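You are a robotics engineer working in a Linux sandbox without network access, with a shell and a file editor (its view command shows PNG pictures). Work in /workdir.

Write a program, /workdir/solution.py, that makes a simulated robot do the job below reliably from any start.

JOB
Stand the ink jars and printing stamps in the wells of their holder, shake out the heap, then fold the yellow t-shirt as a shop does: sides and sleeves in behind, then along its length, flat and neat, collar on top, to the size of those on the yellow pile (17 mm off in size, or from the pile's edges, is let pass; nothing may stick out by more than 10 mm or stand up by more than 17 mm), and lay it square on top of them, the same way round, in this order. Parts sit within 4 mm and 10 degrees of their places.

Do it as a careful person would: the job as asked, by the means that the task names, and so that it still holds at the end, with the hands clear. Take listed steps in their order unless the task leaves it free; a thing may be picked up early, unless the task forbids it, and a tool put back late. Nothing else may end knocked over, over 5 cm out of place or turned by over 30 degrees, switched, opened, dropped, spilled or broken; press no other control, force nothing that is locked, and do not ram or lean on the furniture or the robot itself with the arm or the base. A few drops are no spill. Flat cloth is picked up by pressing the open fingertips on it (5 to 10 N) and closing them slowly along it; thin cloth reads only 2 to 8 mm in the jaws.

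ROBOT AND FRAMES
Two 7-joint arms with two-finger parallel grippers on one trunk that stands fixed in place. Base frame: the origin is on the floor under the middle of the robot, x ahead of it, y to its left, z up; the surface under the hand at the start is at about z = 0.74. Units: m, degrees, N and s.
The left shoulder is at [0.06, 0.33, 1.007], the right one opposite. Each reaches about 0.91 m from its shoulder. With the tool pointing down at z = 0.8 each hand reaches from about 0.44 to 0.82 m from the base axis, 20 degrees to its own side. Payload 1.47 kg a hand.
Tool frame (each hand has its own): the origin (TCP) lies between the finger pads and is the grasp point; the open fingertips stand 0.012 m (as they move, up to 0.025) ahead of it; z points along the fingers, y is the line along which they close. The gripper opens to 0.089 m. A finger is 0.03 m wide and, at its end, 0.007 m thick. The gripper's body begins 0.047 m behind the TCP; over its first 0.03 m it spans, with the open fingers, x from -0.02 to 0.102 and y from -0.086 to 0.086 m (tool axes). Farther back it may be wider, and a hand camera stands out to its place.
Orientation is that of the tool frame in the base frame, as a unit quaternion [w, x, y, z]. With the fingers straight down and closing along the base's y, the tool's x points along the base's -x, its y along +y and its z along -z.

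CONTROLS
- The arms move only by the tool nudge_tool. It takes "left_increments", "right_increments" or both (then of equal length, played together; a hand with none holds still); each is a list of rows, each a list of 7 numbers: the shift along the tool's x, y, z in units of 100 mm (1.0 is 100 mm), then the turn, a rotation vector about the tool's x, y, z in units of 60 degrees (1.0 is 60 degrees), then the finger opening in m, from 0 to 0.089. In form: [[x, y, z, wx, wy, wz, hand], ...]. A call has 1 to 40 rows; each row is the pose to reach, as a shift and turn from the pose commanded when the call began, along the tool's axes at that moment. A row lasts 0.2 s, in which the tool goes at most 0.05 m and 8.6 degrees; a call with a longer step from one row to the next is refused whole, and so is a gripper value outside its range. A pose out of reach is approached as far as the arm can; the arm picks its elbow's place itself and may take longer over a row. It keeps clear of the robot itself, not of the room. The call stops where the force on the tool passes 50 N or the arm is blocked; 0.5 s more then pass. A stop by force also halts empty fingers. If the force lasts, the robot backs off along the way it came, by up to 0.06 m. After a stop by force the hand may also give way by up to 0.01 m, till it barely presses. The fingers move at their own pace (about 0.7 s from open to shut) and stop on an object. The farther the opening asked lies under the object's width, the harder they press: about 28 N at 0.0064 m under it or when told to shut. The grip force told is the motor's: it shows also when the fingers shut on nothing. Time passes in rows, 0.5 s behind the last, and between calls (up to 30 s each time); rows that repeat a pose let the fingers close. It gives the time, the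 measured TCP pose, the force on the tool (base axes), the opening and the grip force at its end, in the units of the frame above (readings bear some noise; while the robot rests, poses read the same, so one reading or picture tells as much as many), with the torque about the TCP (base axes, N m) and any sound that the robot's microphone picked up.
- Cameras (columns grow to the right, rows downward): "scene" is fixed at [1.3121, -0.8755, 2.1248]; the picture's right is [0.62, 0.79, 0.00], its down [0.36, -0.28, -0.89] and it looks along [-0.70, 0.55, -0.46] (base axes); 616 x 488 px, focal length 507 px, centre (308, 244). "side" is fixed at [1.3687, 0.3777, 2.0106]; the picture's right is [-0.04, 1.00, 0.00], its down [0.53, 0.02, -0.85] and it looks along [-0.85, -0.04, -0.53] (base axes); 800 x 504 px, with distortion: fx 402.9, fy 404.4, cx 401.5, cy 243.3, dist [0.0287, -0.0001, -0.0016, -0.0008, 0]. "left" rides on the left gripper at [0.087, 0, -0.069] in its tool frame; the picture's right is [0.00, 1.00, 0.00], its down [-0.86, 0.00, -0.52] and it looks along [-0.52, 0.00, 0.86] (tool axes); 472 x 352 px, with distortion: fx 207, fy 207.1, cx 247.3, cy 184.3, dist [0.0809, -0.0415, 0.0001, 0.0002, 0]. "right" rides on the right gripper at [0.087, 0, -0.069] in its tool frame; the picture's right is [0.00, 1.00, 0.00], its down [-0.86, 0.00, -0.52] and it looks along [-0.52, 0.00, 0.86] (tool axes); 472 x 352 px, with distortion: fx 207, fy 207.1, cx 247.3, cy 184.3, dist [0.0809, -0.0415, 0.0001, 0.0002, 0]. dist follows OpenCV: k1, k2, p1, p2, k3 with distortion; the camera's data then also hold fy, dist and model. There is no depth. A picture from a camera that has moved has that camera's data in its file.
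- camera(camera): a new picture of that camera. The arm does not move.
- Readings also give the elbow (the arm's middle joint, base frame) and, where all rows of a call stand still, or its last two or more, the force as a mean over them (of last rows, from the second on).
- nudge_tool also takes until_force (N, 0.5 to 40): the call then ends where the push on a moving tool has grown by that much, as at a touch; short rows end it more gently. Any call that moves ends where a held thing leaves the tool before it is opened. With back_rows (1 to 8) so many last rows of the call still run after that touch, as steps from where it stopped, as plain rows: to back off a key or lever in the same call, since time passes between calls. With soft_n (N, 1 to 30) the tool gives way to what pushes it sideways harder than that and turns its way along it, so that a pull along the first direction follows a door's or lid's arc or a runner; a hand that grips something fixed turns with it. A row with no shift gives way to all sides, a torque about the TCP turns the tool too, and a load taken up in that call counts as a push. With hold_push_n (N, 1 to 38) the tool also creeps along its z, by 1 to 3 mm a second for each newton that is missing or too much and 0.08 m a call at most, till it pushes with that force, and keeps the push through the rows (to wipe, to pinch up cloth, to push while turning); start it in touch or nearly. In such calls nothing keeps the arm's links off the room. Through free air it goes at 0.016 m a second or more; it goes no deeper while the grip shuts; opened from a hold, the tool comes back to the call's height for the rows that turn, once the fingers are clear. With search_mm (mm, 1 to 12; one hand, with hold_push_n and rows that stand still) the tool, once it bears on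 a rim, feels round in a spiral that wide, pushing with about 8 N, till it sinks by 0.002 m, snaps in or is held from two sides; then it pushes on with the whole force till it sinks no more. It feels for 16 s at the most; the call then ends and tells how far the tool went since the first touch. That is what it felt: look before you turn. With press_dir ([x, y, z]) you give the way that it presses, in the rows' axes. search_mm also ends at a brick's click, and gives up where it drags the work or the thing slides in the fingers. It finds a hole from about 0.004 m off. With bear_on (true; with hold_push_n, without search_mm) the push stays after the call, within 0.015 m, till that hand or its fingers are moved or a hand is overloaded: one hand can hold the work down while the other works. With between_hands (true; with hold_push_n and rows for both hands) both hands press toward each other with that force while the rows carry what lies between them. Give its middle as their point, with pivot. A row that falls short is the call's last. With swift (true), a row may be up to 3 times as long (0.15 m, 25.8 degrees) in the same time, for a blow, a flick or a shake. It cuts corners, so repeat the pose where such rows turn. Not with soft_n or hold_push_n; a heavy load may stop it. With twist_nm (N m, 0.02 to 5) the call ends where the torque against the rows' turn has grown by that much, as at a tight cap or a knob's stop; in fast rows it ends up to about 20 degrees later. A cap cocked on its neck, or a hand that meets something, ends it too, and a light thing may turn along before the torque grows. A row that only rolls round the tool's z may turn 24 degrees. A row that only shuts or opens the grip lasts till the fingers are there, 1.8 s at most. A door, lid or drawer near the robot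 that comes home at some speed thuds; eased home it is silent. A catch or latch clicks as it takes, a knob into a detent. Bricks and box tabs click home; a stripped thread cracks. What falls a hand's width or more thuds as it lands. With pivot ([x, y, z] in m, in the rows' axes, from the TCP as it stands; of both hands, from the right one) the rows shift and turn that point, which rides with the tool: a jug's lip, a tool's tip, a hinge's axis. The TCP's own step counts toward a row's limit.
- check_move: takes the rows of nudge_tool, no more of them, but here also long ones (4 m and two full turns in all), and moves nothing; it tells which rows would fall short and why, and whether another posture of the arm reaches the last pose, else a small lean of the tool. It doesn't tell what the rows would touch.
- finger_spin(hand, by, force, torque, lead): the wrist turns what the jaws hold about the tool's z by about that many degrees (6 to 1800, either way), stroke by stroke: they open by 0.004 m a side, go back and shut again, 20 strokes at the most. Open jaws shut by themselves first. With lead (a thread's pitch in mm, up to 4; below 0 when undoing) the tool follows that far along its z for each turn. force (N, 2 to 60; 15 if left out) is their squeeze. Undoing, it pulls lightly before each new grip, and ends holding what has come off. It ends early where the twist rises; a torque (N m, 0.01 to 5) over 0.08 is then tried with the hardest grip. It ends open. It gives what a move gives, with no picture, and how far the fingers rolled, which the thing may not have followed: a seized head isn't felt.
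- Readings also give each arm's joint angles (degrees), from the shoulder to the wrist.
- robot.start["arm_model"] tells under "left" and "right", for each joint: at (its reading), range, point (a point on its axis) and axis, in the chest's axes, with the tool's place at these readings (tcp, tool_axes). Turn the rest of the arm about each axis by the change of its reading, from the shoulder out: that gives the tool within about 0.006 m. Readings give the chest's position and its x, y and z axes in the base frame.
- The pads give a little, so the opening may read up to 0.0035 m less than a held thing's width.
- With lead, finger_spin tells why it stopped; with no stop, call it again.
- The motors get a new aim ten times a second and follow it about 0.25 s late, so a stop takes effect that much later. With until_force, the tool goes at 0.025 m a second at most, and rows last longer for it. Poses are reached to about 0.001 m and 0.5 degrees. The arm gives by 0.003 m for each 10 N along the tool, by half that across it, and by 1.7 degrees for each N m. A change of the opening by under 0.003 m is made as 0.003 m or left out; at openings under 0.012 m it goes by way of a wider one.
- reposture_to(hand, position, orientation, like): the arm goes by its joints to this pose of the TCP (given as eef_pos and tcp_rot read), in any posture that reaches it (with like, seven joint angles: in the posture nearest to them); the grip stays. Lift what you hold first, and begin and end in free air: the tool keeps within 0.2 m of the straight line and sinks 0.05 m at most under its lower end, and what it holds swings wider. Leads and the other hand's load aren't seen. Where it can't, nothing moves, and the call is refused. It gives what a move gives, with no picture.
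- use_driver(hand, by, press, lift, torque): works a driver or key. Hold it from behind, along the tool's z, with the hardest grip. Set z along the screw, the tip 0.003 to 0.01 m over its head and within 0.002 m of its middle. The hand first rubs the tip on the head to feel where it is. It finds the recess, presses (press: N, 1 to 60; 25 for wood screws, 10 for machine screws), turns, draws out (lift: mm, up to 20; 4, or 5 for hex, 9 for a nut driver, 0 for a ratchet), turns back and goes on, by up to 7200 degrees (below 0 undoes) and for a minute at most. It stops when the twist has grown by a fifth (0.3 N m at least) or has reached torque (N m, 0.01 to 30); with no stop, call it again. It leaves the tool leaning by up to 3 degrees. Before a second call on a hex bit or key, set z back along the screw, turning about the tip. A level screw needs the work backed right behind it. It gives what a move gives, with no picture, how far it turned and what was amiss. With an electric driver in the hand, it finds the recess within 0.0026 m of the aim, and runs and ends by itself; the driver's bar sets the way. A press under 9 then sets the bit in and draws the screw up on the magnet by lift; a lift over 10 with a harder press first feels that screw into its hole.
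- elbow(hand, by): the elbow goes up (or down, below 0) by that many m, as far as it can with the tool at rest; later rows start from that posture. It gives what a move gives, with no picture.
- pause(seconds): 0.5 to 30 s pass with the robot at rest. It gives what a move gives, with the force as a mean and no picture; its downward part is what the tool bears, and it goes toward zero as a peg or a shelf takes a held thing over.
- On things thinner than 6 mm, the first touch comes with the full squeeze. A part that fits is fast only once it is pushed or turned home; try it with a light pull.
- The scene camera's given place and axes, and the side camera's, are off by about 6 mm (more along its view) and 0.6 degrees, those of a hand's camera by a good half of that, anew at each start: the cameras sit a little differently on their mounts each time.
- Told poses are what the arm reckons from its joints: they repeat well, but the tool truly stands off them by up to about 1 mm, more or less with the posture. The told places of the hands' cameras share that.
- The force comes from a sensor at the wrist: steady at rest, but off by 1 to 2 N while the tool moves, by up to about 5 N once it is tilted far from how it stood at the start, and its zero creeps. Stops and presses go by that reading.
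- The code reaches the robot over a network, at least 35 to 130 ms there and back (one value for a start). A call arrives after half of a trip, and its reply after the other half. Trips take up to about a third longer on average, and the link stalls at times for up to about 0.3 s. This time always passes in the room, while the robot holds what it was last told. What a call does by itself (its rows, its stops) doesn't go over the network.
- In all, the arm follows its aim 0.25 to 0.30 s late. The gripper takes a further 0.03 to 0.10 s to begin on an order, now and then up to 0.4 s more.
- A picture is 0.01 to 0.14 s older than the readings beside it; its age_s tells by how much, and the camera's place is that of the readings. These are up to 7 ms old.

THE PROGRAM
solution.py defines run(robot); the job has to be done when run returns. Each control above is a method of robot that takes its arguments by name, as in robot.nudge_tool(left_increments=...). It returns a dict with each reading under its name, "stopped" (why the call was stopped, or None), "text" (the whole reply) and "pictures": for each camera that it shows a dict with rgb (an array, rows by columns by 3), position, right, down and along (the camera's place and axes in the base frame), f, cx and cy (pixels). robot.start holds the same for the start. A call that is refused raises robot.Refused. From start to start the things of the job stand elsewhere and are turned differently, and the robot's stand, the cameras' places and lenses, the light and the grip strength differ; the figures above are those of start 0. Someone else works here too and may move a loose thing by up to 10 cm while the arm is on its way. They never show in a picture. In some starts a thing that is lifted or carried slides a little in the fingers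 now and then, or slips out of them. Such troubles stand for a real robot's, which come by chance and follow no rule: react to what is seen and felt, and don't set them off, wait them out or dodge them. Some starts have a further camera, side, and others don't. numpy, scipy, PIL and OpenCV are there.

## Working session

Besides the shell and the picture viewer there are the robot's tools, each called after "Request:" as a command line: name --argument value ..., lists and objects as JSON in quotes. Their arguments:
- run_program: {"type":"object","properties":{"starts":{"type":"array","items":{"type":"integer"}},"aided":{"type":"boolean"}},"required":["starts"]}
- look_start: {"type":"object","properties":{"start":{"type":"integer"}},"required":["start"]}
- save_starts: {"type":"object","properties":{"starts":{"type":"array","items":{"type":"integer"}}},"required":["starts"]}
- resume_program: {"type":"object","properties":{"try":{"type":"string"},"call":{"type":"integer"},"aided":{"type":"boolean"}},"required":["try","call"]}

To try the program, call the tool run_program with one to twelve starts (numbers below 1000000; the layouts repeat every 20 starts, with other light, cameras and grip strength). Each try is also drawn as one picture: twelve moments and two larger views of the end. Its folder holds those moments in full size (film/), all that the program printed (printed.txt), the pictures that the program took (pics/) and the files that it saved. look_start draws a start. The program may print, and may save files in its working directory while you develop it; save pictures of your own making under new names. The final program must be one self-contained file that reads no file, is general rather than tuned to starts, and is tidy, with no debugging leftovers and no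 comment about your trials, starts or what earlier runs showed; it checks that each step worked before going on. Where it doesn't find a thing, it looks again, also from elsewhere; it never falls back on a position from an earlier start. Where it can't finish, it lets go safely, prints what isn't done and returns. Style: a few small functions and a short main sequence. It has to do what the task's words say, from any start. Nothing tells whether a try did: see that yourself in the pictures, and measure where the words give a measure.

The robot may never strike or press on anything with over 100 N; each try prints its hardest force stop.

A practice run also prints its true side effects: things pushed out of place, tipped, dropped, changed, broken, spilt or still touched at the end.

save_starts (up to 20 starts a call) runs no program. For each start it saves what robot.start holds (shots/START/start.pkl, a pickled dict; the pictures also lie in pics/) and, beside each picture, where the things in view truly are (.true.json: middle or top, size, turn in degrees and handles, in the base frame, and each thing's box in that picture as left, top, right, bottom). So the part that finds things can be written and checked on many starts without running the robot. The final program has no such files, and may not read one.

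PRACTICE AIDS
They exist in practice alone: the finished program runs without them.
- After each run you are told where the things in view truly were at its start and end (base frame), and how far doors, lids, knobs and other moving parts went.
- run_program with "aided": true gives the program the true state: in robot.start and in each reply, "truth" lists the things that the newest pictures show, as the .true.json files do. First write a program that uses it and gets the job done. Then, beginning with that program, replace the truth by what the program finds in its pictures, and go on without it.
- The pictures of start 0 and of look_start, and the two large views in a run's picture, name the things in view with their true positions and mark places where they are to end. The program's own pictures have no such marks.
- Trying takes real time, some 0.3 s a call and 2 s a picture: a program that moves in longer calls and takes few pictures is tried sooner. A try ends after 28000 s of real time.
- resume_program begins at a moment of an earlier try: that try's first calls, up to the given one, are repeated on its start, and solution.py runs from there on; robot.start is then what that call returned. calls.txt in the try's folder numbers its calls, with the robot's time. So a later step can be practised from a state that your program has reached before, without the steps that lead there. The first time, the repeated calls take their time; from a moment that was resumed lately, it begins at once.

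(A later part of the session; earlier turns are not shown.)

```bash
cd /workdir/dev; cat f4_cloth.py f5_shirt.py
```

```text
# ---------------------------------------------------------------- handling cloth

LEFTWARD = np.array([-0.5, 1])


def look(arms, xy, height):
    """A picture from above, by the right hand's camera."""
    arms.move(arms.rise(0.88), dict(right=dict(grip=OPEN)))
    arms.park("left")
    arms.go("right", at(np.subtract(xy, [0.04, 0]), height), 0, (25, 0), shoulder=-20)
    return arms.picture("right")


def see_yellow(arms, xy, height, z=TABLE + 0.005):
    """A picture and the yellow patch in it that is nearest to a place. Looks again from elsewhere if there is none."""
    for shift in ([0, 0], [0, 0.15], [0, -0.15]):
        picture = look(arms, np.add(xy, shift), height)
        patches = [patch for patch in yellow_patches(picture, z) if np.linalg.norm(patch.centre - xy) < 0.28]
        if patches:
            return picture, min(patches, key=lambda patch: np.linalg.norm(patch.centre - xy))
    raise Trouble("the yellow cloth is not to be seen")


def share_out(grips):
    """Gives each of two grips (place, direction) to the hand on its side."""
    return dict(zip(HANDS, sorted(grips, key=lambda grip: -grip[0] @ LEFTWARD)))


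def across(frame):
    """The direction from the right hand to the left when they stand side by side in the frame."""
    return frame.left * np.sign(frame.left @ LEFTWARD)


def turn_to(frame, left, right):
    return wrap(heading(across(frame)) - heading(left - right))


def pinch(arms, grips, span, meet=0.0, turn=0.0, base=TABLE, leans=None, yaw=None):
    """Presses the open fingertips on the cloth and closes them slowly along it.

    grips: hand -> (place of one fingertip, direction to the other); they meet that share of the span from the first.
    turn: by how much the hands are going to turn afterwards."""
    leans = {hand: (leans or {}).get(hand, (0, 0)) for hand in grips}

    def over(z):
        return {hand: dict(tip=at(place + out * span / 2, z), lean=leans[hand], grip=span) for hand, (place, out) in grips.items()}

    for hand, (place, out) in reversed(grips.items()):
        arms.go(hand, over(0.88)[hand]["tip"], nearest_yaw(hand, place, heading(out) + 90 + turn / 2, 180) - turn / 2 if yaw is None else yaw, leans[hand])
    arms.move(over(base + 0.04))
    rest = {hand: arms.force(hand)[2] for hand in grips}
    arms.move(over(base + 0.002), step=0.012)
    for _ in range(8):
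        missing = {hand: 7 - arms.force(hand)[2] + rest[hand] for hand in grips}
        if max(map(abs, missing.values())) < 2:
            break
        arms.move({hand: dict(tip=arms.pose(hand)["tip"] - [0, 0, 0.00045 * missing[hand]]) for hand in grips})
    tips = {hand: arms.pose(hand)["tip"] for hand in grips}

    def closed(gap, grip):
        return {hand: dict(tip=tips[hand] + at(out * (span - gap) * (meet - 0.5), 0), grip=grip) for hand, (place, out) in grips.items()}

    arms.move({**closed(0.013, 0.013), "rows": int((span - 0.013) / 0.006)}, closed(0.005, 0), {})
    check_hold(arms)


def check_hold(arms):
    if min(arms.gap(hand) for hand in HANDS) < 0.001:
        raise Trouble("a hand holds no cloth")


def let_go(arms, ways, sweep):
    """Opens, and brushes the pinched edges flat. ways: hand -> the direction in which its edge is to fall."""
    tips = {hand: arms.pose(hand)["tip"] for hand in ways}

    def leg(shift, lift):
        return {hand: dict(tip=tips[hand] + at(way * shift, lift), grip=0.03) for hand, way in ways.items()}

    arms.move({**leg(0.011, 0), "rows": 2}, {**leg(0.011 + sweep, 0.001), "step": 0.015}, leg(0.012 + sweep, 0.03))
    arms.move(arms.rise(0.88))


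def apart(arms):
    return float(np.linalg.norm(arms.pose("left")["tip"] - arms.pose("right")["tip"]))


def pair(frame, v, z, width):
    """The leg that sets the hands side by side in the frame, leaning apart when they are close."""
    splay = np.clip((0.26 - width) * 120, 0, 14) * across(frame)
    return {hand: dict(tip=at(frame.xy(0, v) + SIDE[hand] * across(frame) * width / 2, z), lean=-SIDE[hand] * splay) for hand in HANDS}


def lift(arms, frame, v, z, width):
    """Takes both hands up to their places in the frame, turning them about their middle."""
    poses = {hand: arms.pose(hand) for hand in HANDS}
    left, right = (poses[hand]["tip"] for hand in HANDS)
    start, goal, turn = (left + right) / 2 + [0, 0, 0.07], at(frame.xy(0, v), z), turn_to(frame, left, right)
    legs = []
    for share in np.linspace(0, 1, 7):
        middle = start + share * (goal - start)
        leg = pair(Frame(middle[:2], frame.course - (1 - share) * turn), 0, middle[2], apart(arms) + share * (width - apart(arms)))
        legs.append({hand: dict(leg[hand], yaw=poses[hand]["yaw"] + share * turn) for hand in HANDS})
    arms.move(*legs)
    check_hold(arms)


def lay(arms, frame, hang, width):
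    """The cloth hangs that far from both hands: draws it out flat, until they are at the frame's origin."""
    arms.move(pair(frame, hang - 0.01, TABLE + hang + 0.02, width), {"rows": 3}, pair(frame, hang - 0.025, TABLE + hang - 0.025, width),
              pair(frame, 0.045, TABLE + 0.035, width), pair(frame, 0, TABLE + 0.009, width - 0.002), step=0.036)
    check_hold(arms)


def draw_taut(arms, frame, v, z, widest):
    arms.move(pair(frame, v, z, widest), step=0.006, until_force=TAUT)
    return apart(arms) - 0.003

# ---------------------------------------------------------------- spreading and folding the shirt
# The shirt's frame has its origin in the middle of the hem and runs towards the collar.

HEM, LENGTH = 0.313, 0.425
WIDTH, DEPTH = 0.186, 0.225
WORK = np.array([0.46, -0.2])
BENCH = Frame((0.668, -0.112), 187)
TAUT, SLEEVES, OVER, HEM_BITE = 2.2, 0.425, 0.018, 0.03


def find_hem(patch):
    """Fits the hem and the body's two sides to the outline: the shirt's frame, or None if they are not to be seen."""
    columns, rows = np.linspace(-0.45, 0.45, 16), np.linspace(0.02, 0.19, 10)

    def misfit(guess):
        frame, width = Frame(guess[:2], np.degrees(guess[2])), guess[3]
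        outline = np.vstack([frame.xy(columns * width, 0 * columns), frame.xy(0 * rows + width / 2, rows), frame.xy(0 * rows - width / 2, rows)])
        beyond = frame.xy(1.3 * columns * width, 0 * columns - 0.025)
        return np.concatenate([patch.distance(outline), np.minimum(patch.distance(beyond) - 0.015, 0), [0.5 * (width - HEM)]])

    hull = cv2.approxPolyDP(cv2.convexHull(patch.rim), 0.012, True)[:, 0].astype(float)
    fits = []
    for a, b in zip(hull, np.roll(hull, 1, 0)):
        course = heading(b - a) + 90
        course += 180 * (ray(course) @ (patch.centre - a) < 0)
        if np.linalg.norm(b - a) > 0.1:
            fits.append(least_squares(misfit, [*(a + b) / 2, np.radians(course), HEM], loss="soft_l1", f_scale=0.004, max_nfev=25).x)
    best = min(fits, key=lambda fit: np.abs(misfit(fit)).mean(), default=None)
    if best is not None and np.abs(misfit(best)).mean() < 0.004:
        return Frame(best[:2], np.degrees(best[2]) % 360)


def is_face_up(picture, frame):
    """The front has a print whose stem, a greyer line, runs up its middle."""
    u, v = np.meshgrid(np.arange(-0.026, 0.0261, CELL), np.arange(0.17, 0.25, CELL))
    red, green, blue = cv2.GaussianBlur(colours(picture, frame.xy(u, v), TABLE + 0.007), (0, 0), 0.8).transpose(2, 0, 1)
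    yellowness = cv2.blur((red - blue) / (red + green + blue + 1), (1, 17))[8:-8]
    return (1 - yellowness[:, 5:-5] / np.minimum(yellowness[:, :-10], yellowness[:, 10:]).clip(0.05)).max() > 0.052


def find_neck(patch, frame):
    """Where the middle of the neck lies across the frame: the notch between the two highest points of the outline."""
    columns, middles = np.arange(-0.12, 0.1201, CELL), np.arange(-0.04, 0.0401, CELL)
    top = gaussian_filter1d(patch.ends(frame, columns)[1].clip(0), 1.5)
    weights = (0.01, -0.5), (0.028, -0.5), (0.05, 2), (0.072, -1)
    return middles[sum(weight * np.interp(middles + side * offset, columns, top) for side in (1, -1) for offset, weight in weights).argmax()]


def shake_out(arms, patch):
    """Takes the two ends of the heap that lie farthest apart, shakes it and lays it out by them."""
    hull = cv2.convexHull(patch.rim)[:, 0].astype(float)
    distances = np.linalg.norm(hull[:, None] - hull[None], axis=2)
    ends = hull[list(np.unravel_index(distances.argmax(), distances.shape))]
    outs = [unit(end - patch.points[np.linalg.norm(patch.points - end, axis=1) < 0.04].mean(0)) for end in ends]
    pinch(arms, share_out([(end - out * 0.031, out) for end, out in zip(ends, outs)]), 0.04, meet=0.5)
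    frame, hang = Frame((0.27, -0.2), 0), 0.33
    lift(arms, frame, 0.17, TABLE + hang + 0.05, max(apart(arms), 0.26))
    width = draw_taut(arms, frame, 0.17, TABLE + hang + 0.05, SLEEVES)
    arms.move(*(pair(frame, 0.17, TABLE + hang + z, width - 0.03) for z in (0.05, 0.13, 0.03, 0.13, 0.03)), step=0.12, swift=True)
    lay(arms, frame, hang, width)
    let_go(arms, {hand: SIDE[hand] * across(frame) for hand in HANDS}, 0.005)


def lay_by_hem(arms, frame, face_up):
    """Hangs the shirt by its hem and lays it down face up, with the collar to the robot or to the left."""
    grips = share_out([(frame.xy(side * (HEM / 2 - 0.023), HEM_BITE), -frame.along) for side in (1, -1)])
    goal = Frame((0.68, -0.2), 176) if face_up == (frame.left @ LEFTWARD < 0) else Frame((0.43, -0.36), 63)
    pinch(arms, grips, 0.027, turn=turn_to(goal, grips["left"][0], grips["right"][0]))
    width, hang = apart(arms), LENGTH - HEM_BITE - 0.005
    lift(arms, goal, hang / 2, TABLE + hang + 0.05, width)
    lay(arms, goal, hang, width)
    let_go(arms, {hand: -goal.along for hand in HANDS}, 0.02)


def spread(arms, shaken):
    """Gets the shirt to lie flat and face up: its patch and frame."""
    for _ in range(7):
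        picture, patch = see_yellow(arms, WORK, 1.23)
        frame = find_hem(patch) if shaken else None
        face_up = frame and is_face_up(picture, frame)
        if face_up and 40 < frame.course < 200 and patch.ends(frame, [-0.07, 0, 0.07])[1].min() > LENGTH - 0.05:
            return patch, frame
        try:
            if frame:
                lay_by_hem(arms, frame, face_up)
            else:
                shake_out(arms, see_yellow(arms, patch.centre, 1.1)[1])
                shaken = True
        except Trouble:
            put_down(arms)
    raise Trouble("the shirt does not lie flat")


def put_down(arms):
    """Lowers whatever cloth the hands hold and lets it go."""
    holding = [hand for hand in HANDS if arms.grip[hand] == 0 and arms.gap(hand) > 0.001]
    arms.move({hand: dict(tip=at(arms.pose(hand)["tip"], TABLE + 0.05)) for hand in holding if arms.pose(hand)["tip"][2] > TABLE + 0.05})
    arms.move({hand: dict(grip=0.04) for hand in HANDS}, {"rows": 2}, arms.rise(0.88))


def fold_first_side(arms, patch, frame):
    """Lifts the shirt by the fold line of one side and lays it face down on the bench, with that side on top."""
    line, neck = -WIDTH / 2, find_neck(patch, frame)
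    shoulder = patch.ends(frame, [neck + line])[1, 0] - 0.02
    grips = share_out([(frame.xy(middle + line + 0.016, v), -frame.left) for middle, v in ((0, 0.02), (neck, shoulder))])
    laid, hang = Frame(BENCH.xy(WIDTH / 2 - 0.012, (0.02 + shoulder) / 2), BENCH.course - 90), 0.33
    pinch(arms, grips, 0.032, meet=0.3, turn=turn_to(laid, grips["left"][0], grips["right"][0]))
    lift(arms, laid, 0.22, TABLE + hang + 0.05, apart(arms) - 0.012)
    lay(arms, laid, hang, draw_taut(arms, laid, 0.22, TABLE + hang + 0.05, apart(arms) + 0.012))
    let_go(arms, {hand: -laid.along for hand in HANDS}, 0)


def align(patch, frame, share):
    """Sets the frame by the hem and by a line at that share of the width, counted from the right side."""
    for _ in range(2):
        v = frame.uv(patch.points)[1]
        rows = np.arange(v.min() + 0.03, v.max() - 0.06, 0.01)
        slope, offset = theilslopes([1 - share, share] @ patch.sides(frame, rows), rows, method="joint")[:2]
        frame = Frame(frame.xy(offset - (share - 0.5) * (WIDTH + 0.002), 0), frame.course + np.degrees(np.arctan(slope)))
    return Frame(frame.xy(0, np.median(patch.ends(frame, np.arange(-0.06, 0.06, 0.01))[0]) + 0.001), frame.course)


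def fold_second_side(arms, patch, frame):
    """Takes the hem's corner and the sleeve's end of the right side up over their fold line."""
    u, v = frame.uv(patch.points)
    cuff = np.where(v > 0.2, -0.9 * u - 0.44 * v, -1)
    end = (cuff > cuff.max() - 0.015) & (u < u.min() + 0.06)
    rows = 0.022, (v[end].min() + v[end].max()) / 2 + 0.01 if end.any() else v[u.argmin()]
    columns = patch.sides(frame, rows)[0] + [0.032, 0.038]
    grips = share_out([(place, -frame.left) for place in frame.xy(columns, np.array(rows))])
    pinch(arms, grips, 0.027, leans=dict(left=-15 * frame.along))
    tips = {hand: arms.pose(hand)["tip"] for hand in HANDS}
    travels = {hand: OVER - WIDTH - 2 * frame.uv(grips[hand][0])[0] for hand in HANDS}
    arms.move(*({hand: dict(tip=tips[hand] + at(frame.left * travel * share, 0.008 * share + travel * rise)) for hand, travel in travels.items()}
                for share, rise in ((0.08, 0.2), (0.3, 0.42), (0.5, 0.47), (0.75, 0.28), (0.93, 0.08), (1, 0))), step=0.028)
    check_hold(arms)
    let_go(arms, {hand: frame.left for hand in HANDS}, 0.02)


def fold_sides(arms, patch, frame):
    """Folds both sides in behind: the patch and frame of the strip that this makes."""
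    fold_first_side(arms, patch, frame)
    patch = see_yellow(arms, BENCH.xy(-0.03, 0.21), 1.17)[1]
    frame = align(patch, BENCH, 1)
    fold_second_side(arms, patch, frame)
    patch = see_yellow(arms, BENCH.xy(0, 0.23), 1.14, TABLE + 0.008)[1]
    return patch, align(patch, frame, 0.5)
```

```bash
cd /workdir/dev; cat f6_pile.py d0_dev.py e9.py mk.py; ls ..
```

```text
# ---------------------------------------------------------------- the pile
# Only the right hand reaches the pile where it stands, and the shirt needs two: the pile is slid near, and back afterwards.
# Its frame has its origin in its middle and runs towards the collar.

PILE_TOP = 0.782
BITE, SPAN, TOUCH, LOW, HEM_AT, SWEEP, INSET, DROP = 0.04, 0.034, 0.21, 0.22, 0.175, 0.03, 0.021, 0.018


def see_pile(arms, xy, course=None):
    """The pile's frame. Without a course that is about right, the notch of the neck tells which way it lies."""
    for _ in range(2):
        patch = see_yellow(arms, xy, 1.04, PILE_TOP - 0.008)[1]
        if np.linalg.norm(patch.centre - xy) < 0.05:
            break
        xy = patch.centre
    centre, size, angle = cv2.minAreaRect(patch.rim)
    if course is None:
        course = wrap(angle + 90 * np.argmax([patch.distance(centre + ray(angle + 90 * k) * size[k % 2] / 2) for k in range(4)]))
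    return Frame(centre + 0.003 * ray(course), course + wrap(angle - course, 90))


def pushed(start, way, length, turn):
    """The frames through which the pile goes along a circle that starts off that many degrees left of its course."""
    frames = [start]
    for _ in range(10):
        frames.append(Frame(frames[-1].origin + ray(frames[-1].course + way + turn / 20) * length / 10, frames[-1].course + turn / 10))
    return frames


def push_pile(arms, frames):
    """Pushes the pile through these frames, with both open fingers low on its side."""
    way = 90 * round(wrap(heading(frames[1].origin - frames[0].origin) - frames[0].course) / 90)
    half = (WIDTH if way % 180 else DEPTH) / 2 + 0.015
    aside = np.clip((frames[0].course - frames[-1].course) / 1400, -0.03, 0.03)
    yaw = nearest_yaw("right", frames[0].origin, frames[0].course + way + 180)

    def behind(frame, gap=0.0, z=0.0035):
        push = Frame(frame.origin, frame.course + way)
        tip = at(push.xy(aside, -half - gap), TABLE + z)
        return dict(tip=tip, yaw=yaw + frame.course - frames[0].course, lean=lean_to_reach("right", tip, 4 * push.along, -push.along))

    arms.go("right", **behind(frames[0], 0.02, 0.14))
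    arms.move(dict(right=behind(frames[0], 0.018, 0.025), step=0.04), dict(right=behind(frames[0], 0.01, 0.006), step=0.008),
              *(dict(right=behind(frame, z=0.0035 + 0.002 * (frame is frames[0]))) for frame in frames), step=0.02)
    arms.move(dict(right=behind(frames[-1], 0.012, 0.01)), dict(right=behind(frames[-1], 0.02, 0.14)))


def way_in(pile, strip):
    """The pushes, to its left and then back along itself, that bring the pile beside the strip and within both hands' reach."""
    outline = box(-DEPTH / 2, DEPTH / 2, WIDTH / 2, 0)[::5]

    def cost(plan):
        (length, turn, back), first = plan, pushed(pile, 90, *plan[:2])[-1]
        end = Frame(first.xy(0, -back), first.course)
        reach = np.linalg.norm(end.xy(np.full(2, 0.07), np.array([0.12, -0.18])) - SHOULDER["left"][:2], axis=1).max()
        room = min(strip.distance(frame.xy(outline[:, 1], outline[:, 0])).min() for frame in (first, end))
        return 10 * max(reach - 0.76, 0) + 30 * max(0.04 - room, 0) + 10 * max(0.42 - end.origin[0], 0) + length + back + 0.3 * (back > 0) + abs(turn) / 400

    return min(((length, turn, back) for length in np.arange(0.14, 0.48, 0.015) for turn in range(-20, 66, 5) if abs(turn) < 190 * length
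                for back in np.arange(0, 0.25, 0.04)), key=cost)


def fetch_pile(arms, pile, strip):
    """Slides the pile beside the strip: its new frame, and the frames of each push."""
    length, turn, back = way_in(pile, strip)
    trail = []
    for push in [(90, length, turn), (180, back, 0)][:1 + (back > 0)]:
        trail.append(pushed(pile, *push))
        push_pile(arms, trail[-1])
        pile = see_pile(arms, trail[-1][-1].origin, trail[-1][-1].course)
    return pile, trail


def return_pile(arms, pile, trail):
    for frames in reversed(trail):
        shift, turn = pile.origin - frames[-1].origin, pile.course - frames[-1].course
        push_pile(arms, [Frame(frame.origin + shift * share, frame.course + turn * share) for frame, share in zip(frames[::-1], np.linspace(1, 0, 11))])
        pile = see_pile(arms, frames[0].origin, frames[0].course)
    return pile


def take_shoulders(arms, patch, frame):
    """Pinches the strip by both shoulders. Tells how far the pinches are from the collar's end and from the hem."""
    columns = np.array([-1, 1]) * (WIDTH / 2 - INSET)
    row = patch.ends(frame, columns)[1].mean() - BITE
    pinch(arms, share_out([(frame.xy(column, row), frame.along) for column in columns]), SPAN,
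          leans={hand: -SIDE[hand] * 10 * across(frame) for hand in HANDS}, yaw=heading(-across(frame)))
    return patch.ends(frame, np.arange(-0.07, 0.07, 0.005))[1].max() - 0.002 - row, row


def lay_on_pile(arms, pile, above, below):
    """The strip hangs by its shoulders: draws its lower half out on the pile, and folds the upper half forwards over it."""
    frame, width, end = Frame(pile.xy(0, -DEPTH / 2), pile.course), apart(arms), DEPTH - above
    lying = (below ** 2 - LOW ** 2) / (2 * (below + LOW))
    trailing = lying * (1 + np.arcsinh((below - lying) / lying))

    def leg(v, z):
        return pair(frame, v, PILE_TOP + z, width)

    lift(arms, frame, TOUCH, PILE_TOP + below + 0.035, width)
    arms.move({**leg(TOUCH + 0.01, below + 0.02), "rows": 5}, leg(TOUCH - 0.02, below - 0.012), leg(HEM_AT - trailing, LOW), {}, leg(0, end + 0.005),
              *(leg(end * v, DROP + end * z) for v, z in ((0.3, 0.8), (0.62, 0.52), (0.87, 0.2), (1, 0))), step=0.025)
    check_hold(arms)
    let_go(arms, {hand: frame.along for hand in HANDS}, SWEEP)

import pickle, time, traceback, sys
def log(*a):
    with open("log.txt", "a") as f: print(*a, file=f)
class Spy:
    def __init__(s, robot):
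        s.r, s.start, s.Refused, s.k, s.n, s.truth, s.all, s.t0 = robot, robot.start, robot.Refused, 0, 0, None, None, time.time()
        global SPY; SPY = s
    def __getattr__(s, name):
        def call(**kw):
            t = time.time(); r = getattr(s.r, name)(**kw); s.k += 1
            if name == "camera":
                s.all = r.get("truth"); s.truth = None
                for x in r.get("truth") or []:
                    if x["name"] == "yellow t-shirt": s.truth = x
                return r
            hs = [h for h in HANDS if h + "_increments" in kw or kw.get("hand") == h]; s.t = r.get("t")
            log(f"  [{s.k} {time.time()-t:.0f}s t={r.get('t')} {(r.get('stopped') or '')[:70]}]", " ".join(f"{h[0].upper()}{np.round(r[h+'_eef_pos'],4).tolist()} g{r[h+'_finger_gap']} F{r[h+'_ft_force']} T{r[h+'_torque']} q{np.round(r[h+'_joint angles']).astype(int).tolist()}".replace(", ", ",") for h in hs))
            if any(w in r.get("text", "") for w in ("short", "reach", "thud", "left the")): log("  TEXT", " ".join(r["text"].split())[:260])
            return r
        return call
def snap(p, name):
    SPY.n += 1; q = dict(p, call=SPY.k, all=SPY.all)
    if SPY.truth: q["truth"] = SPY.truth
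    log("SNAP", SPY.n, name, "call", SPY.k, SPY.truth and SPY.truth["top_z"], "t", getattr(SPY, "t", 0), "real", round(time.time() - SPY.t0))
    pickle.dump(q, open(f"shot_{SPY.n:03d}_{name}.pkl", "wb")); return p
LAST = ["start"]
def show(x):
    if isinstance(x, Frame): return "F(%.4f,%.4f,%.1f)" % (*x.origin, x.course)
    if isinstance(x, (tuple, list)): return "(" + ",".join(map(show, x[:3])) + ")"
    if isinstance(x, (float, np.ndarray)): return str(np.round(x, 4))
    return "patch" if isinstance(x, Patch) else str(x)
def trace(name, label=None):
    f = globals()[name]
    def g(*a, **k):
        try: r = f(*a, **k)
        except Trouble as e: log("TROUBLE", name, SPY.k, e); LAST[0] = "bad" + (label or ""); raise
        if r is not None or not label: log(name, show(r))
        if label: LAST[0] = label
        return r
    globals()[name] = g
for n_ in ("find_hem", "is_face_up", "draw_taut", "way_in", "see_pile", "take_shoulders", "align", "lower_into", "calibrate", "aim_stamp"): trace(n_)
for n_, l_ in dict(shake_out="A", lay_by_hem="B", fold_first_side="F", fold_second_side="S", lay_on_pile="P", push_pile="push", seat="part").items(): trace(n_, l_)
_picture = Arms.picture
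def picture_(arms, hand):
    p = _picture(arms, hand)
    return snap(p, ("raw" if hand == "left" else "") + LAST[0])
Arms.picture = picture_
def stereo(arms, xy, name, height=1.0):
    xy = np.asarray(xy)
    arms.move(arms.rise(0.88), dict(right=dict(grip=OPEN))); arms.park("left")
    arms.go("right", at(xy + [-0.03, 0.04], height), 0, (25, 0), shoulder=-20)
    a = _picture(arms, "right")
    arms.move(dict(right=dict(tip=at(xy + [-0.03, -0.04], height))))
    b = _picture(arms, "right")
    snap(dict(b, mate=a), name); return b
def fixed(name):
    try: snap(SPY.camera(camera="side")["pictures"]["side"], "raw" + name)
    except SPY.Refused: pass
def run(robot):
    arms = Arms(Spy(robot))
    try: body(arms, start_no(robot))
    except Exception as e:
        log(traceback.format_exc()); print("EXC", repr(e)[:150])
# BITE, SPAN, SWEEP, INSET, DROP, OVER
VARS = {2: (.04, .034, .03, .021, .018, .02), 4: (.034, .04, .045, .018, .018, .02), 7: (.045, .04, .045, .021, .018, .02), 8: (.034, .04, .0, .018, .018, .02),
        9: (.04, .046, .045, .021, .018, .024), 10: (.034, .028, .045, .018, .012, .02), 12: (.04, .034, .0, .021, .018, .02), 15: (.03, .036, .045, .016, .024, .024),
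        0: (.04, .034, .045, .018, .012, .02), 1: (.034, .04, .03, .018, .012, .02), 16: (.03, .036, .045, .016, .018, .02), 17: (.04, .025, .045, .021, .018, .02)}
def smooth(arms, pile, n):
    arms.go("right", at(pile.xy(0, 0), 0.88), pile.course)
    legs = []
    for u in (-0.062, 0.062):
        if n % 2: legs += [dict(tip=at(pile.xy(u, 0.04), 0.84), grip=0.02), dict(tip=at(pile.xy(u, 0.04), PILE_TOP + 0.02)), dict(tip=at(pile.xy(u, 0.13), PILE_TOP + 0.014)), dict(tip=at(pile.xy(u, 0.135), 0.84))]
        else: legs += [dict(tip=at(pile.xy(u, 0.085), 0.84), grip=0.02), dict(tip=at(pile.xy(u, 0.085), PILE_TOP + 0.008)), {}, dict(tip=at(pile.xy(u, 0.085), 0.84))]
    for u in (-0.03, 0.03):
        legs += [dict(tip=at(pile.xy(u, -0.092), 0.84), grip=OPEN), dict(tip=at(pile.xy(u, -0.092), PILE_TOP + 0.009)), {}, dict(tip=at(pile.xy(u, -0.092), 0.84))]
    arms.move(*(dict(right=l) for l in legs), step=0.02)
def body(arms, n):
    global BITE, SPAN, SWEEP, INSET, DROP, OVER
    BITE, SPAN, SWEEP, INSET, DROP, OVER = VARS.get(n, VARS[2])
    arms.park("right")
    try:
        holder = calibrate(arms, find_holder(arms)); log("shift", {h: (1000 * v).round(1).tolist() for h, v in arms.camera_shift.items()})
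        seat_parts(arms, holder)
    except Trouble as e: log("PARTS FAILED", e)
    LAST[0] = "heap"
    patch, frame = fold_sides(arms, *spread(arms, False))
    stereo(arms, frame.xy(0, 0.25), "S2", 1.06)
    LAST[0] = "pile0"
    pile, trail = fetch_pile(arms, see_pile(arms, np.array([0.55, -0.66])), patch)
    lay_on_pile(arms, pile, *take_shoulders(arms, patch, frame))
    stereo(arms, pile.origin, "P1", 1.04)
    smooth(arms, pile, n)
    stereo(arms, pile.origin, "P2", 1.04)
    pile = return_pile(arms, pile, trail)
import sys, pickle, glob
K={tuple(pickle.load(open(f'/workdir/shots/{i}/start.pkl','rb'))['left_eef_pos'][:2]):i for i in range(20)}
src=''.join(open(f).read()+'\n' for f in sorted(glob.glob('/workdir/dev/f[0-9]_*.py'))+['/workdir/dev/d0_dev.py']+sys.argv[1:])
src+=f"\nKEYS={K}\ndef start_no(robot):\n    p=robot.start['left_eef_pos']\n    return KEYS[min(KEYS,key=lambda k:abs(k[0]-p[0])+abs(k[1]-p[1]))]\n"
compile(src,'s','exec'); open('/workdir/solution.py','w').write(src)
dev
pics
runs
shots
solution.py
start0
v
```

```bash
cd /workdir; cat dev/load.py dev/brief.sh dev/sheet.py; grep -v "^  \[" runs/015_start8/log.txt | cut -c1-150 | head -60; ls runs/015_start8 | head -80 | tr '\n' ' '
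```

```text
import glob,pickle,sys,time,os
for f in sorted(glob.glob('/workdir/dev/f[0-9]_*.py')): exec(compile(open(f).read(),f,'exec'))
def L(f): return pickle.load(open(f,'rb'))
for d in "$@"; do echo "== $d $(grep -v '^  \[' $d/log.txt | grep -v -E '^(SNAP [0-9]+ (raw|start|pile0)|  |Traceback|solution|calibrate|Trouble)' | sed -E 's/SNAP [0-9]+ //; s/ call / c/; s/ real / r/; s/lower_into True/in/; s/ t [0-9.]+//; s/F\(/(/; s/(0\.[0-9]{3})[0-9]/\1/g' | cut -c1-110 | tr '\n' '|')"; done
import sys, glob, os, pickle, cv2, numpy as np
sys.path.insert(0,'/workdir/dev')
exec(open('/workdir/dev/load.py').read())
def hmap(p, c, half=0.17, res=0.002, z0=0.735, z1=0.85):
    xy=np.asarray(c)+np.stack(np.meshgrid(np.arange(-half,half,res),np.arange(-half,half,res),indexing='ij'),-1)
    zs=np.arange(z0,z1,0.002); S=[]
    for z in zs:
        a,b=[np.log(colours(q,xy,z).sum(2)+20) for q in (p,p['mate'])]
        a,b=[cv2.GaussianBlur(t,(0,0),0.6)-cv2.GaussianBlur(t,(0,0),3) for t in (a,b)]
        G=lambda t:cv2.GaussianBlur(t,(0,0),2.6)
        S.append(G(a*b)/np.sqrt(G(a*a)*G(b*b)+1e-9))
    S=gaussian_filter1d(np.array(S),0.8,axis=0); h=cv2.medianBlur(zs[S.argmax(0)].astype(np.float32),5)
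    return xy,h,S.max(0)
def tile(f,size=340):
    p=L(f); T=[]
    if 'raw' in f: 
        im=p['rgb'][...,::-1]; T=[cv2.resize(im,(int(size*im.shape[1]/im.shape[0]),size),interpolation=cv2.INTER_AREA)]
    else:
        t=p.get('truth'); half=float(os.environ.get('H',0.24))
        c=t['centre'][:2] if t and not ('pile0' in f or 'near' in f) else (p['position']+p['along']*(0.76-p['position'][2])/p['along'][2])[:2]
        z=t['centre'][2]+0.005 if t else 0.75
        res=2*half/size; xy=np.asarray(c)+np.stack(np.meshgrid(*[np.arange(size)*res-half]*2,indexing='ij'),-1)
        im=colours(p,xy,z); im=(im*min(2,200/np.percentile(im[...,0],97))).clip(0,255).astype(np.uint8)[...,::-1].copy()
        if t:
            for q,col in zip(t['own_corners']+[t['neck']],[(0,0,255),(255,0,255),(255,0,0),(255,255,0),(255,255,255)]): cv2.circle(im,(int((q[1]-c[1]+half)/res),int((q[0]-c[0]+half)/res)),3,col,1)
            cv2.putText(im,'%.3f'%t['top_z'],(3,size-5),0,0.42,(255,255,255),1)
        T=[im]
        if 'mate' in p and not os.environ.get('NOH'):
            xy,h,q=hmap(p,c,half); r,g,b=colours(p,xy,z).transpose(2,0,1); m=(r-b>0.42*r+4)
            base=0.782 if t and t['centre'][2]>0.775 else 0.74
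            v=cv2.applyColorMap(((h-base)/0.05*255).clip(0,255).astype(np.uint8),cv2.COLORMAP_TURBO); v[~m]=0
            v=cv2.resize(v,(size,size)); k=cv2.erode(m.astype(np.uint8),np.ones((7,7)))>0
            if k.any(): cv2.putText(v,'p10/50/90/99 '+' '.join('%d'%(1000*(x-base)) for x in np.percentile(h[k],[10,50,90,99])),(3,size-5),0,0.42,(255,255,255),1)
            T.append(v)
    im=np.hstack(T); cv2.putText(im,f.split('/')[-2].split('start')[-1]+' '+os.path.basename(f)[5:-4],(3,12),0,0.42,(255,255,255),1); return im
if __name__=='__main__':
    out,size,W=sys.argv[1],int(sys.argv[2]),int(sys.argv[3]); rows=[[]]
    for f in sys.argv[4:]:
        if f=='/': rows.append([]); continue
        im=tile(f,size)
        if sum(t.shape[1] for t in rows[-1])+im.shape[1]>W: rows.append([])
        rows[-1].append(im)
    rows=[np.hstack(r) for r in rows if r]; W=max(r.shape[1] for r in rows)
    cv2.imwrite(out,np.vstack([cv2.copyMakeBorder(r,0,0,0,W-r.shape[1],0) for r in rows]))
SNAP 1 rawstart call 3 0.851 t 9.1 real 11
SNAP 2 rawstart call 5 0.851 t 11.6 real 14
SNAP 3 rawstart call 7 0.851 t 17.1 real 21
SNAP 4 start call 10 0.851 t 22.2 real 29
calibrate F(0.4396,0.2464,0.3)
shift {'left': [-3.4, 1.1, -0.3], 'right': [-1.7, 1.7, -0.5]}
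SNAP 5 rawstart call 13 0.851 t 28.4 real 38
SNAP 6 rawstart call 16 0.851 t 32.9 real 44
SNAP 7 rawstart call 20 0.851 t 37.3 real 50
lower_into True
SNAP 8 rawpart call 30 0.851 t 52.9 real 74
SNAP 9 rawpart call 33 0.851 t 57.6 real 80
SNAP 10 rawpart call 37 0.851 t 60.5 real 85
TROUBLE seat 37 a thing has been moved
SNAP 11 rawbadpart call 40 0.851 t 65.3 real 92
SNAP 12 rawbadpart call 43 0.851 t 69.6 real 98
SNAP 13 rawbadpart call 47 0.851 t 73.3 real 104
TROUBLE seat 47 a thing has been moved
SNAP 14 rawbadpart call 50 0.851 t 78.3 real 111
SNAP 15 rawbadpart call 53 0.851 t 82.8 real 117
SNAP 16 rawbadpart call 57 0.851 t 87.2 real 123
TROUBLE seat 57 a thing has been moved
SNAP 17 rawbadpart call 60 0.851 t 91.8 real 129
SNAP 18 rawbadpart call 63 0.851 t 96.1 real 136
SNAP 19 rawbadpart call 67 0.851 t 101.3 real 142
TROUBLE seat 67 a thing has been moved
SNAP 20 rawbadpart call 70 0.851 t 105.6 real 146
SNAP 21 rawbadpart call 73 0.851 t 110.4 real 152
SNAP 22 rawbadpart call 77 0.851 t 114.8 real 157
TROUBLE seat 77 a thing has been moved
SNAP 23 rawbadpart call 80 0.851 t 119.6 real 163
SNAP 24 rawbadpart call 83 0.851 t 124.0 real 169
SNAP 25 rawbadpart call 87 0.851 t 128.4 real 175
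TROUBLE seat 87 a thing has been moved
SNAP 26 rawbadpart call 90 0.851 t 132.7 real 180
SNAP 27 rawbadpart call 93 0.851 t 137.2 real 187
SNAP 28 rawbadpart call 97 0.851 t 140.8 real 191
TROUBLE seat 97 a thing has been moved
SNAP 29 rawbadpart call 100 0.851 t 146.1 real 197
SNAP 30 rawbadpart call 103 0.851 t 150.4 real 202
SNAP 31 rawbadpart call 107 0.851 t 155.0 real 208
TROUBLE seat 107 a thing has been moved
SNAP 32 rawbadpart call 110 0.851 t 159.3 real 213
SNAP 33 rawbadpart call 113 0.851 t 163.8 real 219
SNAP 34 rawbadpart call 117 0.851 t 166.8 real 223
TROUBLE seat 117 a thing has been moved
SNAP 35 rawbadpart call 120 0.851 t 171.5 real 228
SNAP 36 rawbadpart call 123 0.851 t 175.8 real 234
SNAP 37 rawbadpart call 127 0.851 t 178.9 real 238
TROUBLE seat 127 a thing has been moved
SNAP 38 rawbadpart call 130 0.851 t 183.1 real 244
SNAP 39 rawbadpart call 133 0.851 t 187.7 real 251
SNAP 40 rawbadpart call 137 0.851 t 190.7 real 255
TROUBLE seat 137 a thing has been moved
SNAP 41 rawbadpart call 140 0.851 t 195.2 real 262
SNAP 42 rawbadpart call 143 0.851 t 199.3 real 269
SNAP 43 rawbadpart call 147 0.851 t 203.8 real 275
TROUBLE seat 147 a thing has been moved
SNAP 44 rawbadpart call 150 0.851 t 208.2 real 281
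SNAP 45 rawbadpart call 153 0.851 t 212.9 real 288
calls.txt film film.png log.txt pics printed.txt shot_001_rawstart.pkl shot_002_rawstart.pkl shot_003_rawstart.pkl shot_004_start.pkl shot_005_rawstart.pkl shot_006_rawstart.pkl shot_007_rawstart.pkl shot_008_rawpart.pkl shot_009_rawpart.pkl shot_010_rawpart.pkl shot_011_rawbadpart.pkl shot_012_rawbadpart.pkl shot_013_rawbadpart.pkl shot_014_rawbadpart.pkl shot_015_rawbadpart.pkl shot_016_rawbadpart.pkl shot_017_rawbadpart.pkl shot_018_rawbadpart.pkl shot_019_rawbadpart.pkl shot_020_rawbadpart.pkl shot_021_rawbadpart.pkl shot_022_rawbadpart.pkl shot_023_rawbadpart.pkl shot_024_rawbadpart.pkl shot_025_rawbadpart.pkl shot_026_rawbadpart.pkl shot_027_rawbadpart.pkl shot_028_rawbadpart.pkl shot_029_rawbadpart.pkl shot_030_rawbadpart.pkl shot_031_rawbadpart.pkl shot_032_rawbadpart.pkl shot_033_rawbadpart.pkl shot_034_rawbadpart.pkl shot_035_rawbadpart.pkl shot_036_rawbadpart.pkl shot_037_rawbadpart.pkl shot_038_rawbadpart.pkl shot_039_rawbadpart.pkl shot_040_rawbadpart.pkl shot_041_rawbadpart.pkl shot_042_rawbadpart.pkl shot_043_rawbadpart.pkl shot_044_rawbadpart.pkl shot_045_rawbadpart.pkl shot_046_rawbadpart.pkl shot_047_rawbadpart.pkl shot_048_rawbadpart.pkl shot_049_rawbadpart.pkl shot_050_rawbadpart.pkl shot_051_rawpart.pkl shot_052_rawpart.pkl shot_053_rawpart.pkl shot_054_heap.pkl shot_055_heap.pkl shot_056_A.pkl shot_057_B.pkl shot_058_F.pkl shot_059_S.pkl shot_060_S2.pkl shot_061_pile0.pkl shot_062_pile0.pkl shot_063_push.pkl shot_064_P1.pkl shot_065_P2.pkl shot_066_push.pkl solution.py 
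```

```bash
cd /workdir; cat dev/m5.py dev/mock.py
```

```text
import sys,os; sys.path[:0]=['/workdir/dev','/workdir']
from mock import *
import solution as S
os.makedirs('/tmp/m',exist_ok=True); os.chdir('/tmp/m')
def place(P,o,head,z=0.745):
    a=base.ray(head); s=base.ray(head+90); return np.array([[*(np.array(o)+u*s+v*a),z] for u,v in P])
half=[(.155,0),(.155,.26),(.20,.245),(.245,.337),(.16,.385),(.05,.425),(.02,.41)]
full=half+[(-u,v) for u,v in half[::-1]]
Ash=[(.155,0),(.155,.245),(.25,.26),(.25,.3),(-.25,.3),(-.25,.26),(-.155,.245),(-.155,0)]
PILE=[(.092,-.11),(.092,.095),(.05,.11),(0,.095),(-.05,.11),(-.092,.095),(-.092,-.11)]
PILES=[(.643,-.699,-16),(.593,-.759,-1),(.489,-.662,-22),(.657,-.641,-12),(.529,-.639,28),(.594,-.614,-31),(.449,-.675,-18),(.657,-.69,18),(.556,-.661,32),(.68,-.73,-10),(.45,-.6,14)]
class Sc:
    def __init__(s,k): s.k=k; s.st='heap'; s.pile=S.Frame(PILES[k][:2],PILES[k][2]); s.up=k%2==0
    def held(s,h,p): return .004
    def show(s):
        if S.LAST[0] in 'ABFSP': s.st=S.LAST[0]
        st=s.st; B=S.BENCH
        P,o,hd={'heap':([(0,0),(.09,.11),(0,.24),(-.1,.1)],(.385,-.255),121),'A':(Ash,(.56,-.2),180),'B':(full,(.705,-.2),176) if s.k%2==0 else (full,(.355,-.39),55),
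          'F':([(min(u,.094),w) for u,w in full],B.origin,B.course),'S':([(np.clip(u,-.094,.094),w) for u,w in full],B.origin,B.course),'P':(PILE,s.pile.origin,s.pile.course)}[st]
        return [(place(P,o,hd),(150,115,25)),(place(PILE,s.pile.origin,s.pile.course,0.775),(150,115,25))],[]
S.calibrate=S.find_holder=S.seat_parts=lambda *a:None
S.is_face_up=lambda *a: sc.up or sc.st=='B'
_pp=S.push_pile
def pp(arms,frames): _pp(arms,frames); sc.pile=frames[-1]; print('  push',S.show(frames[0]),S.show(frames[-1]))
S.push_pile=pp
for k in map(int,sys.argv[1:]):
    print('case',k); open('log.txt','w'); sc=Sc(k); m=Mock(2,sc); S.run(m); print('  time',round(m.t)); os.system(r'grep -A12 -e Trace log.txt | grep -v "^  \[" ; grep -e TROUBLE log.txt')
"""Kinematic stand-in for the robot: checks row limits, reach and arm clearance; pictures come from a callback."""
import sys, pickle, numpy as np, cv2
sys.path.insert(0,'/workdir/dev')
from kin import fk, M, Rot
import base
class Refused(Exception): pass
def ik(h,p,R,q0):
    q=np.array(q0,float); rg=np.array(M[h]['range'])
    for it in range(40):
        pp,RR,P,A=fk(h,q)
        e=np.r_[p-pp,0.3*Rot.from_matrix(R@RR.T).as_rotvec()]
        if np.linalg.norm(e)<3e-4 and it>2: break
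        J=np.vstack([np.cross(A,pp-P).T,0.3*A.T]); Ji=J.T@np.linalg.inv(J@J.T+5e-4*np.eye(6))
        dq=Ji@e
        if it<3:
            nv=np.linalg.svd(J)[2][-1]; dq+=nv*(nv@np.radians([-0.15*q[0],0,-0.25*q[2],0,-0.1*q[4],0,0]))
        dq*=min(1,0.3/max(1e-9,np.abs(dq).max())); q=np.clip(q+np.degrees(dq),rg[:,0],rg[:,1])
    return q
def spheres(h,q,g):
    p,R,P,A=fk(h,q); S=[]
    for a,b,r in ((P[0]-[0,0,.25],P[0],.06),(P[0],P[3],.06),(P[3],P[4],.052),(P[4],P[6],.05),(P[6],p-R[:,2]*.1,.045)):
        S+=[(*(a+(b-a)*k),r) for k in np.linspace(0,1,8)]
    for v,r in (([.08,0,-.07],.028),([.04,0,-.07],.025),([0,g/2+.015,-.05],.022),([0,-g/2-.015,-.05],.022),([0,g/2,.005],.015),([0,-g/2,.005],.015)): S.append((*(p+R@v),r))
    return np.array(S)
class Mock:
    Refused=Refused
    def __init__(s,n,scene):
        s.start=pickle.load(open(f'/workdir/shots/{n}/start.pkl','rb')); s.scene=scene; s.t=0; s.k=0
        s.q={h:np.array(s.start[h+'_joint angles']) for h in M}; s.g={h:.089 for h in M}; s.f={h:0 for h in M}
    def read(s,stopped=None):
        r={'t':round(s.t,1),'stopped':stopped,'pictures':{},'text':''}
        for h in M:
            p,R,P,A=fk(h,s.q[h]); x,y,z,w=Rot.from_matrix(R).as_quat()
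            r.update({h+'_eef_pos':p.round(4).tolist(),h+'_tcp_rot':[w,x,y,z],h+'_ft_force':[0,0,s.f[h]],h+'_torque':[0,0,0],h+'_finger_gap':round(max(s.g[h],s.scene.held(h,p)),4),h+'_grip_force':20.*(s.g[h]==0),h+'_joint angles':s.q[h].round(1).tolist(),h+'_elbow':P[3].tolist()})
        return r
    def nudge_tool(s,left_increments=None,right_increments=None,swift=False,until_force=None,**kw):
        s.k+=1; I={h:np.array(v) for h,v in (('left',left_increments),('right',right_increments)) if v is not None}
        P0={h:fk(h,s.q[h])[:2] for h in I}; m=3 if swift else 1; clear=9; short=0; stop=None; s.f={h:0 for h in M}
        for h,v in I.items():
            assert 1<=len(v)<=40 and (v[:,6]>=0).all() and (v[:,6]<=0.089).all(), v[:,6]
            d=np.linalg.norm(np.diff(np.vstack([np.zeros(3),v[:,:3]]),axis=0),axis=1).max()/10
            R=Rot.from_rotvec(np.vstack([np.zeros(3),v[:,3:6]])*60,degrees=True); a=np.degrees((R[:-1].inv()*R[1:]).magnitude()).max()
            if d>0.05*m or a>8.6*m: raise Refused(f'{h} step {d} {a}')
        for i in range(len(v)):
            for h,v in I.items():
                p=P0[h][0]+P0[h][1]@v[i,:3]/10; R=P0[h][1]@Rot.from_rotvec(v[i,3:6]*60,degrees=True).as_matrix()
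                s.q[h]=ik(h,p,R,s.q[h]); s.g[h]=v[i,6]; pp,RR=fk(h,s.q[h])[:2]
                e=np.linalg.norm(pp-p)+0.1*Rot.from_matrix(R@RR.T).magnitude()
                if e>short: short=e; where=(h,p.round(2),s.q[h].round())
                s.f[h]=7*((pp+RR[:,2]*.025)[2]-.013*abs(RR[2,0])-(s.g[h]/2+.005)*abs(RR[2,1])<0.749)
                if until_force and (pp+RR[:,2]*.025)[2]-.013*abs(RR[2,0])-(s.g[h]/2+.005)*abs(RR[2,1])<0.744: stop='changed by '+h; s.f[h]=3
            A,B=(spheres(h,s.q[h],s.g[h]) for h in M)
            clear=min(clear,(np.linalg.norm(A[:,None,:3]-B[None,:,:3],axis=2)-A[:,None,3]-B[None,:,3]).min()); s.t+=.2
            if until_force and until_force<4 and len(I)==2 and i==max(0,len(v)-5): stop='changed by'
            if stop: break
        s.t+=.6
        if short>0.004: print('  MOCK',s.k,'short',round(short,3),*where)
        if clear<0.02: print('  MOCK',s.k,'clearance',round(clear,3),{h:fk(h,s.q[h])[0].round(2).tolist() for h in M})
        return s.read(stop)
    def reposture_to(s,hand,position,orientation,like):
        s.k+=1; s.t+=3; R=Rot.from_quat(np.roll(orientation,-1)).as_matrix(); s.q[hand]=ik(hand,np.array(position),R,like); s.f[hand]=0
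        e=np.linalg.norm(fk(hand,s.q[hand])[0]-position)
        if e>0.003: print('  MOCK',s.k,'reposture short',hand,np.round(position,2),s.q[hand].round())
        return s.read()
    def pause(s,seconds): s.k+=1; s.t+=seconds; return s.read()
    def camera(s,camera):
        s.k+=1; pic=dict(s.start['pictures'][camera])
        if camera in M:
            p,R=fk(camera,s.q[camera])[:2]
            pic.update(position=p+R@[.087,0,-.069],right=R@[0,1,0],down=R@[-.857,0,-.515],along=R@[-.515,0,.857])
        im=np.zeros_like(pic['rgb']); im[:]=(85,100,80); polys,truth=s.scene.show()
        for poly,col in polys: cv2.fillPoly(im,[(base.project(pic,poly)*16).astype(np.int32)],col,cv2.LINE_AA,4)
        pic['rgb']=im
        return {'stopped':None,'pictures':{camera:pic},'truth':truth}
```

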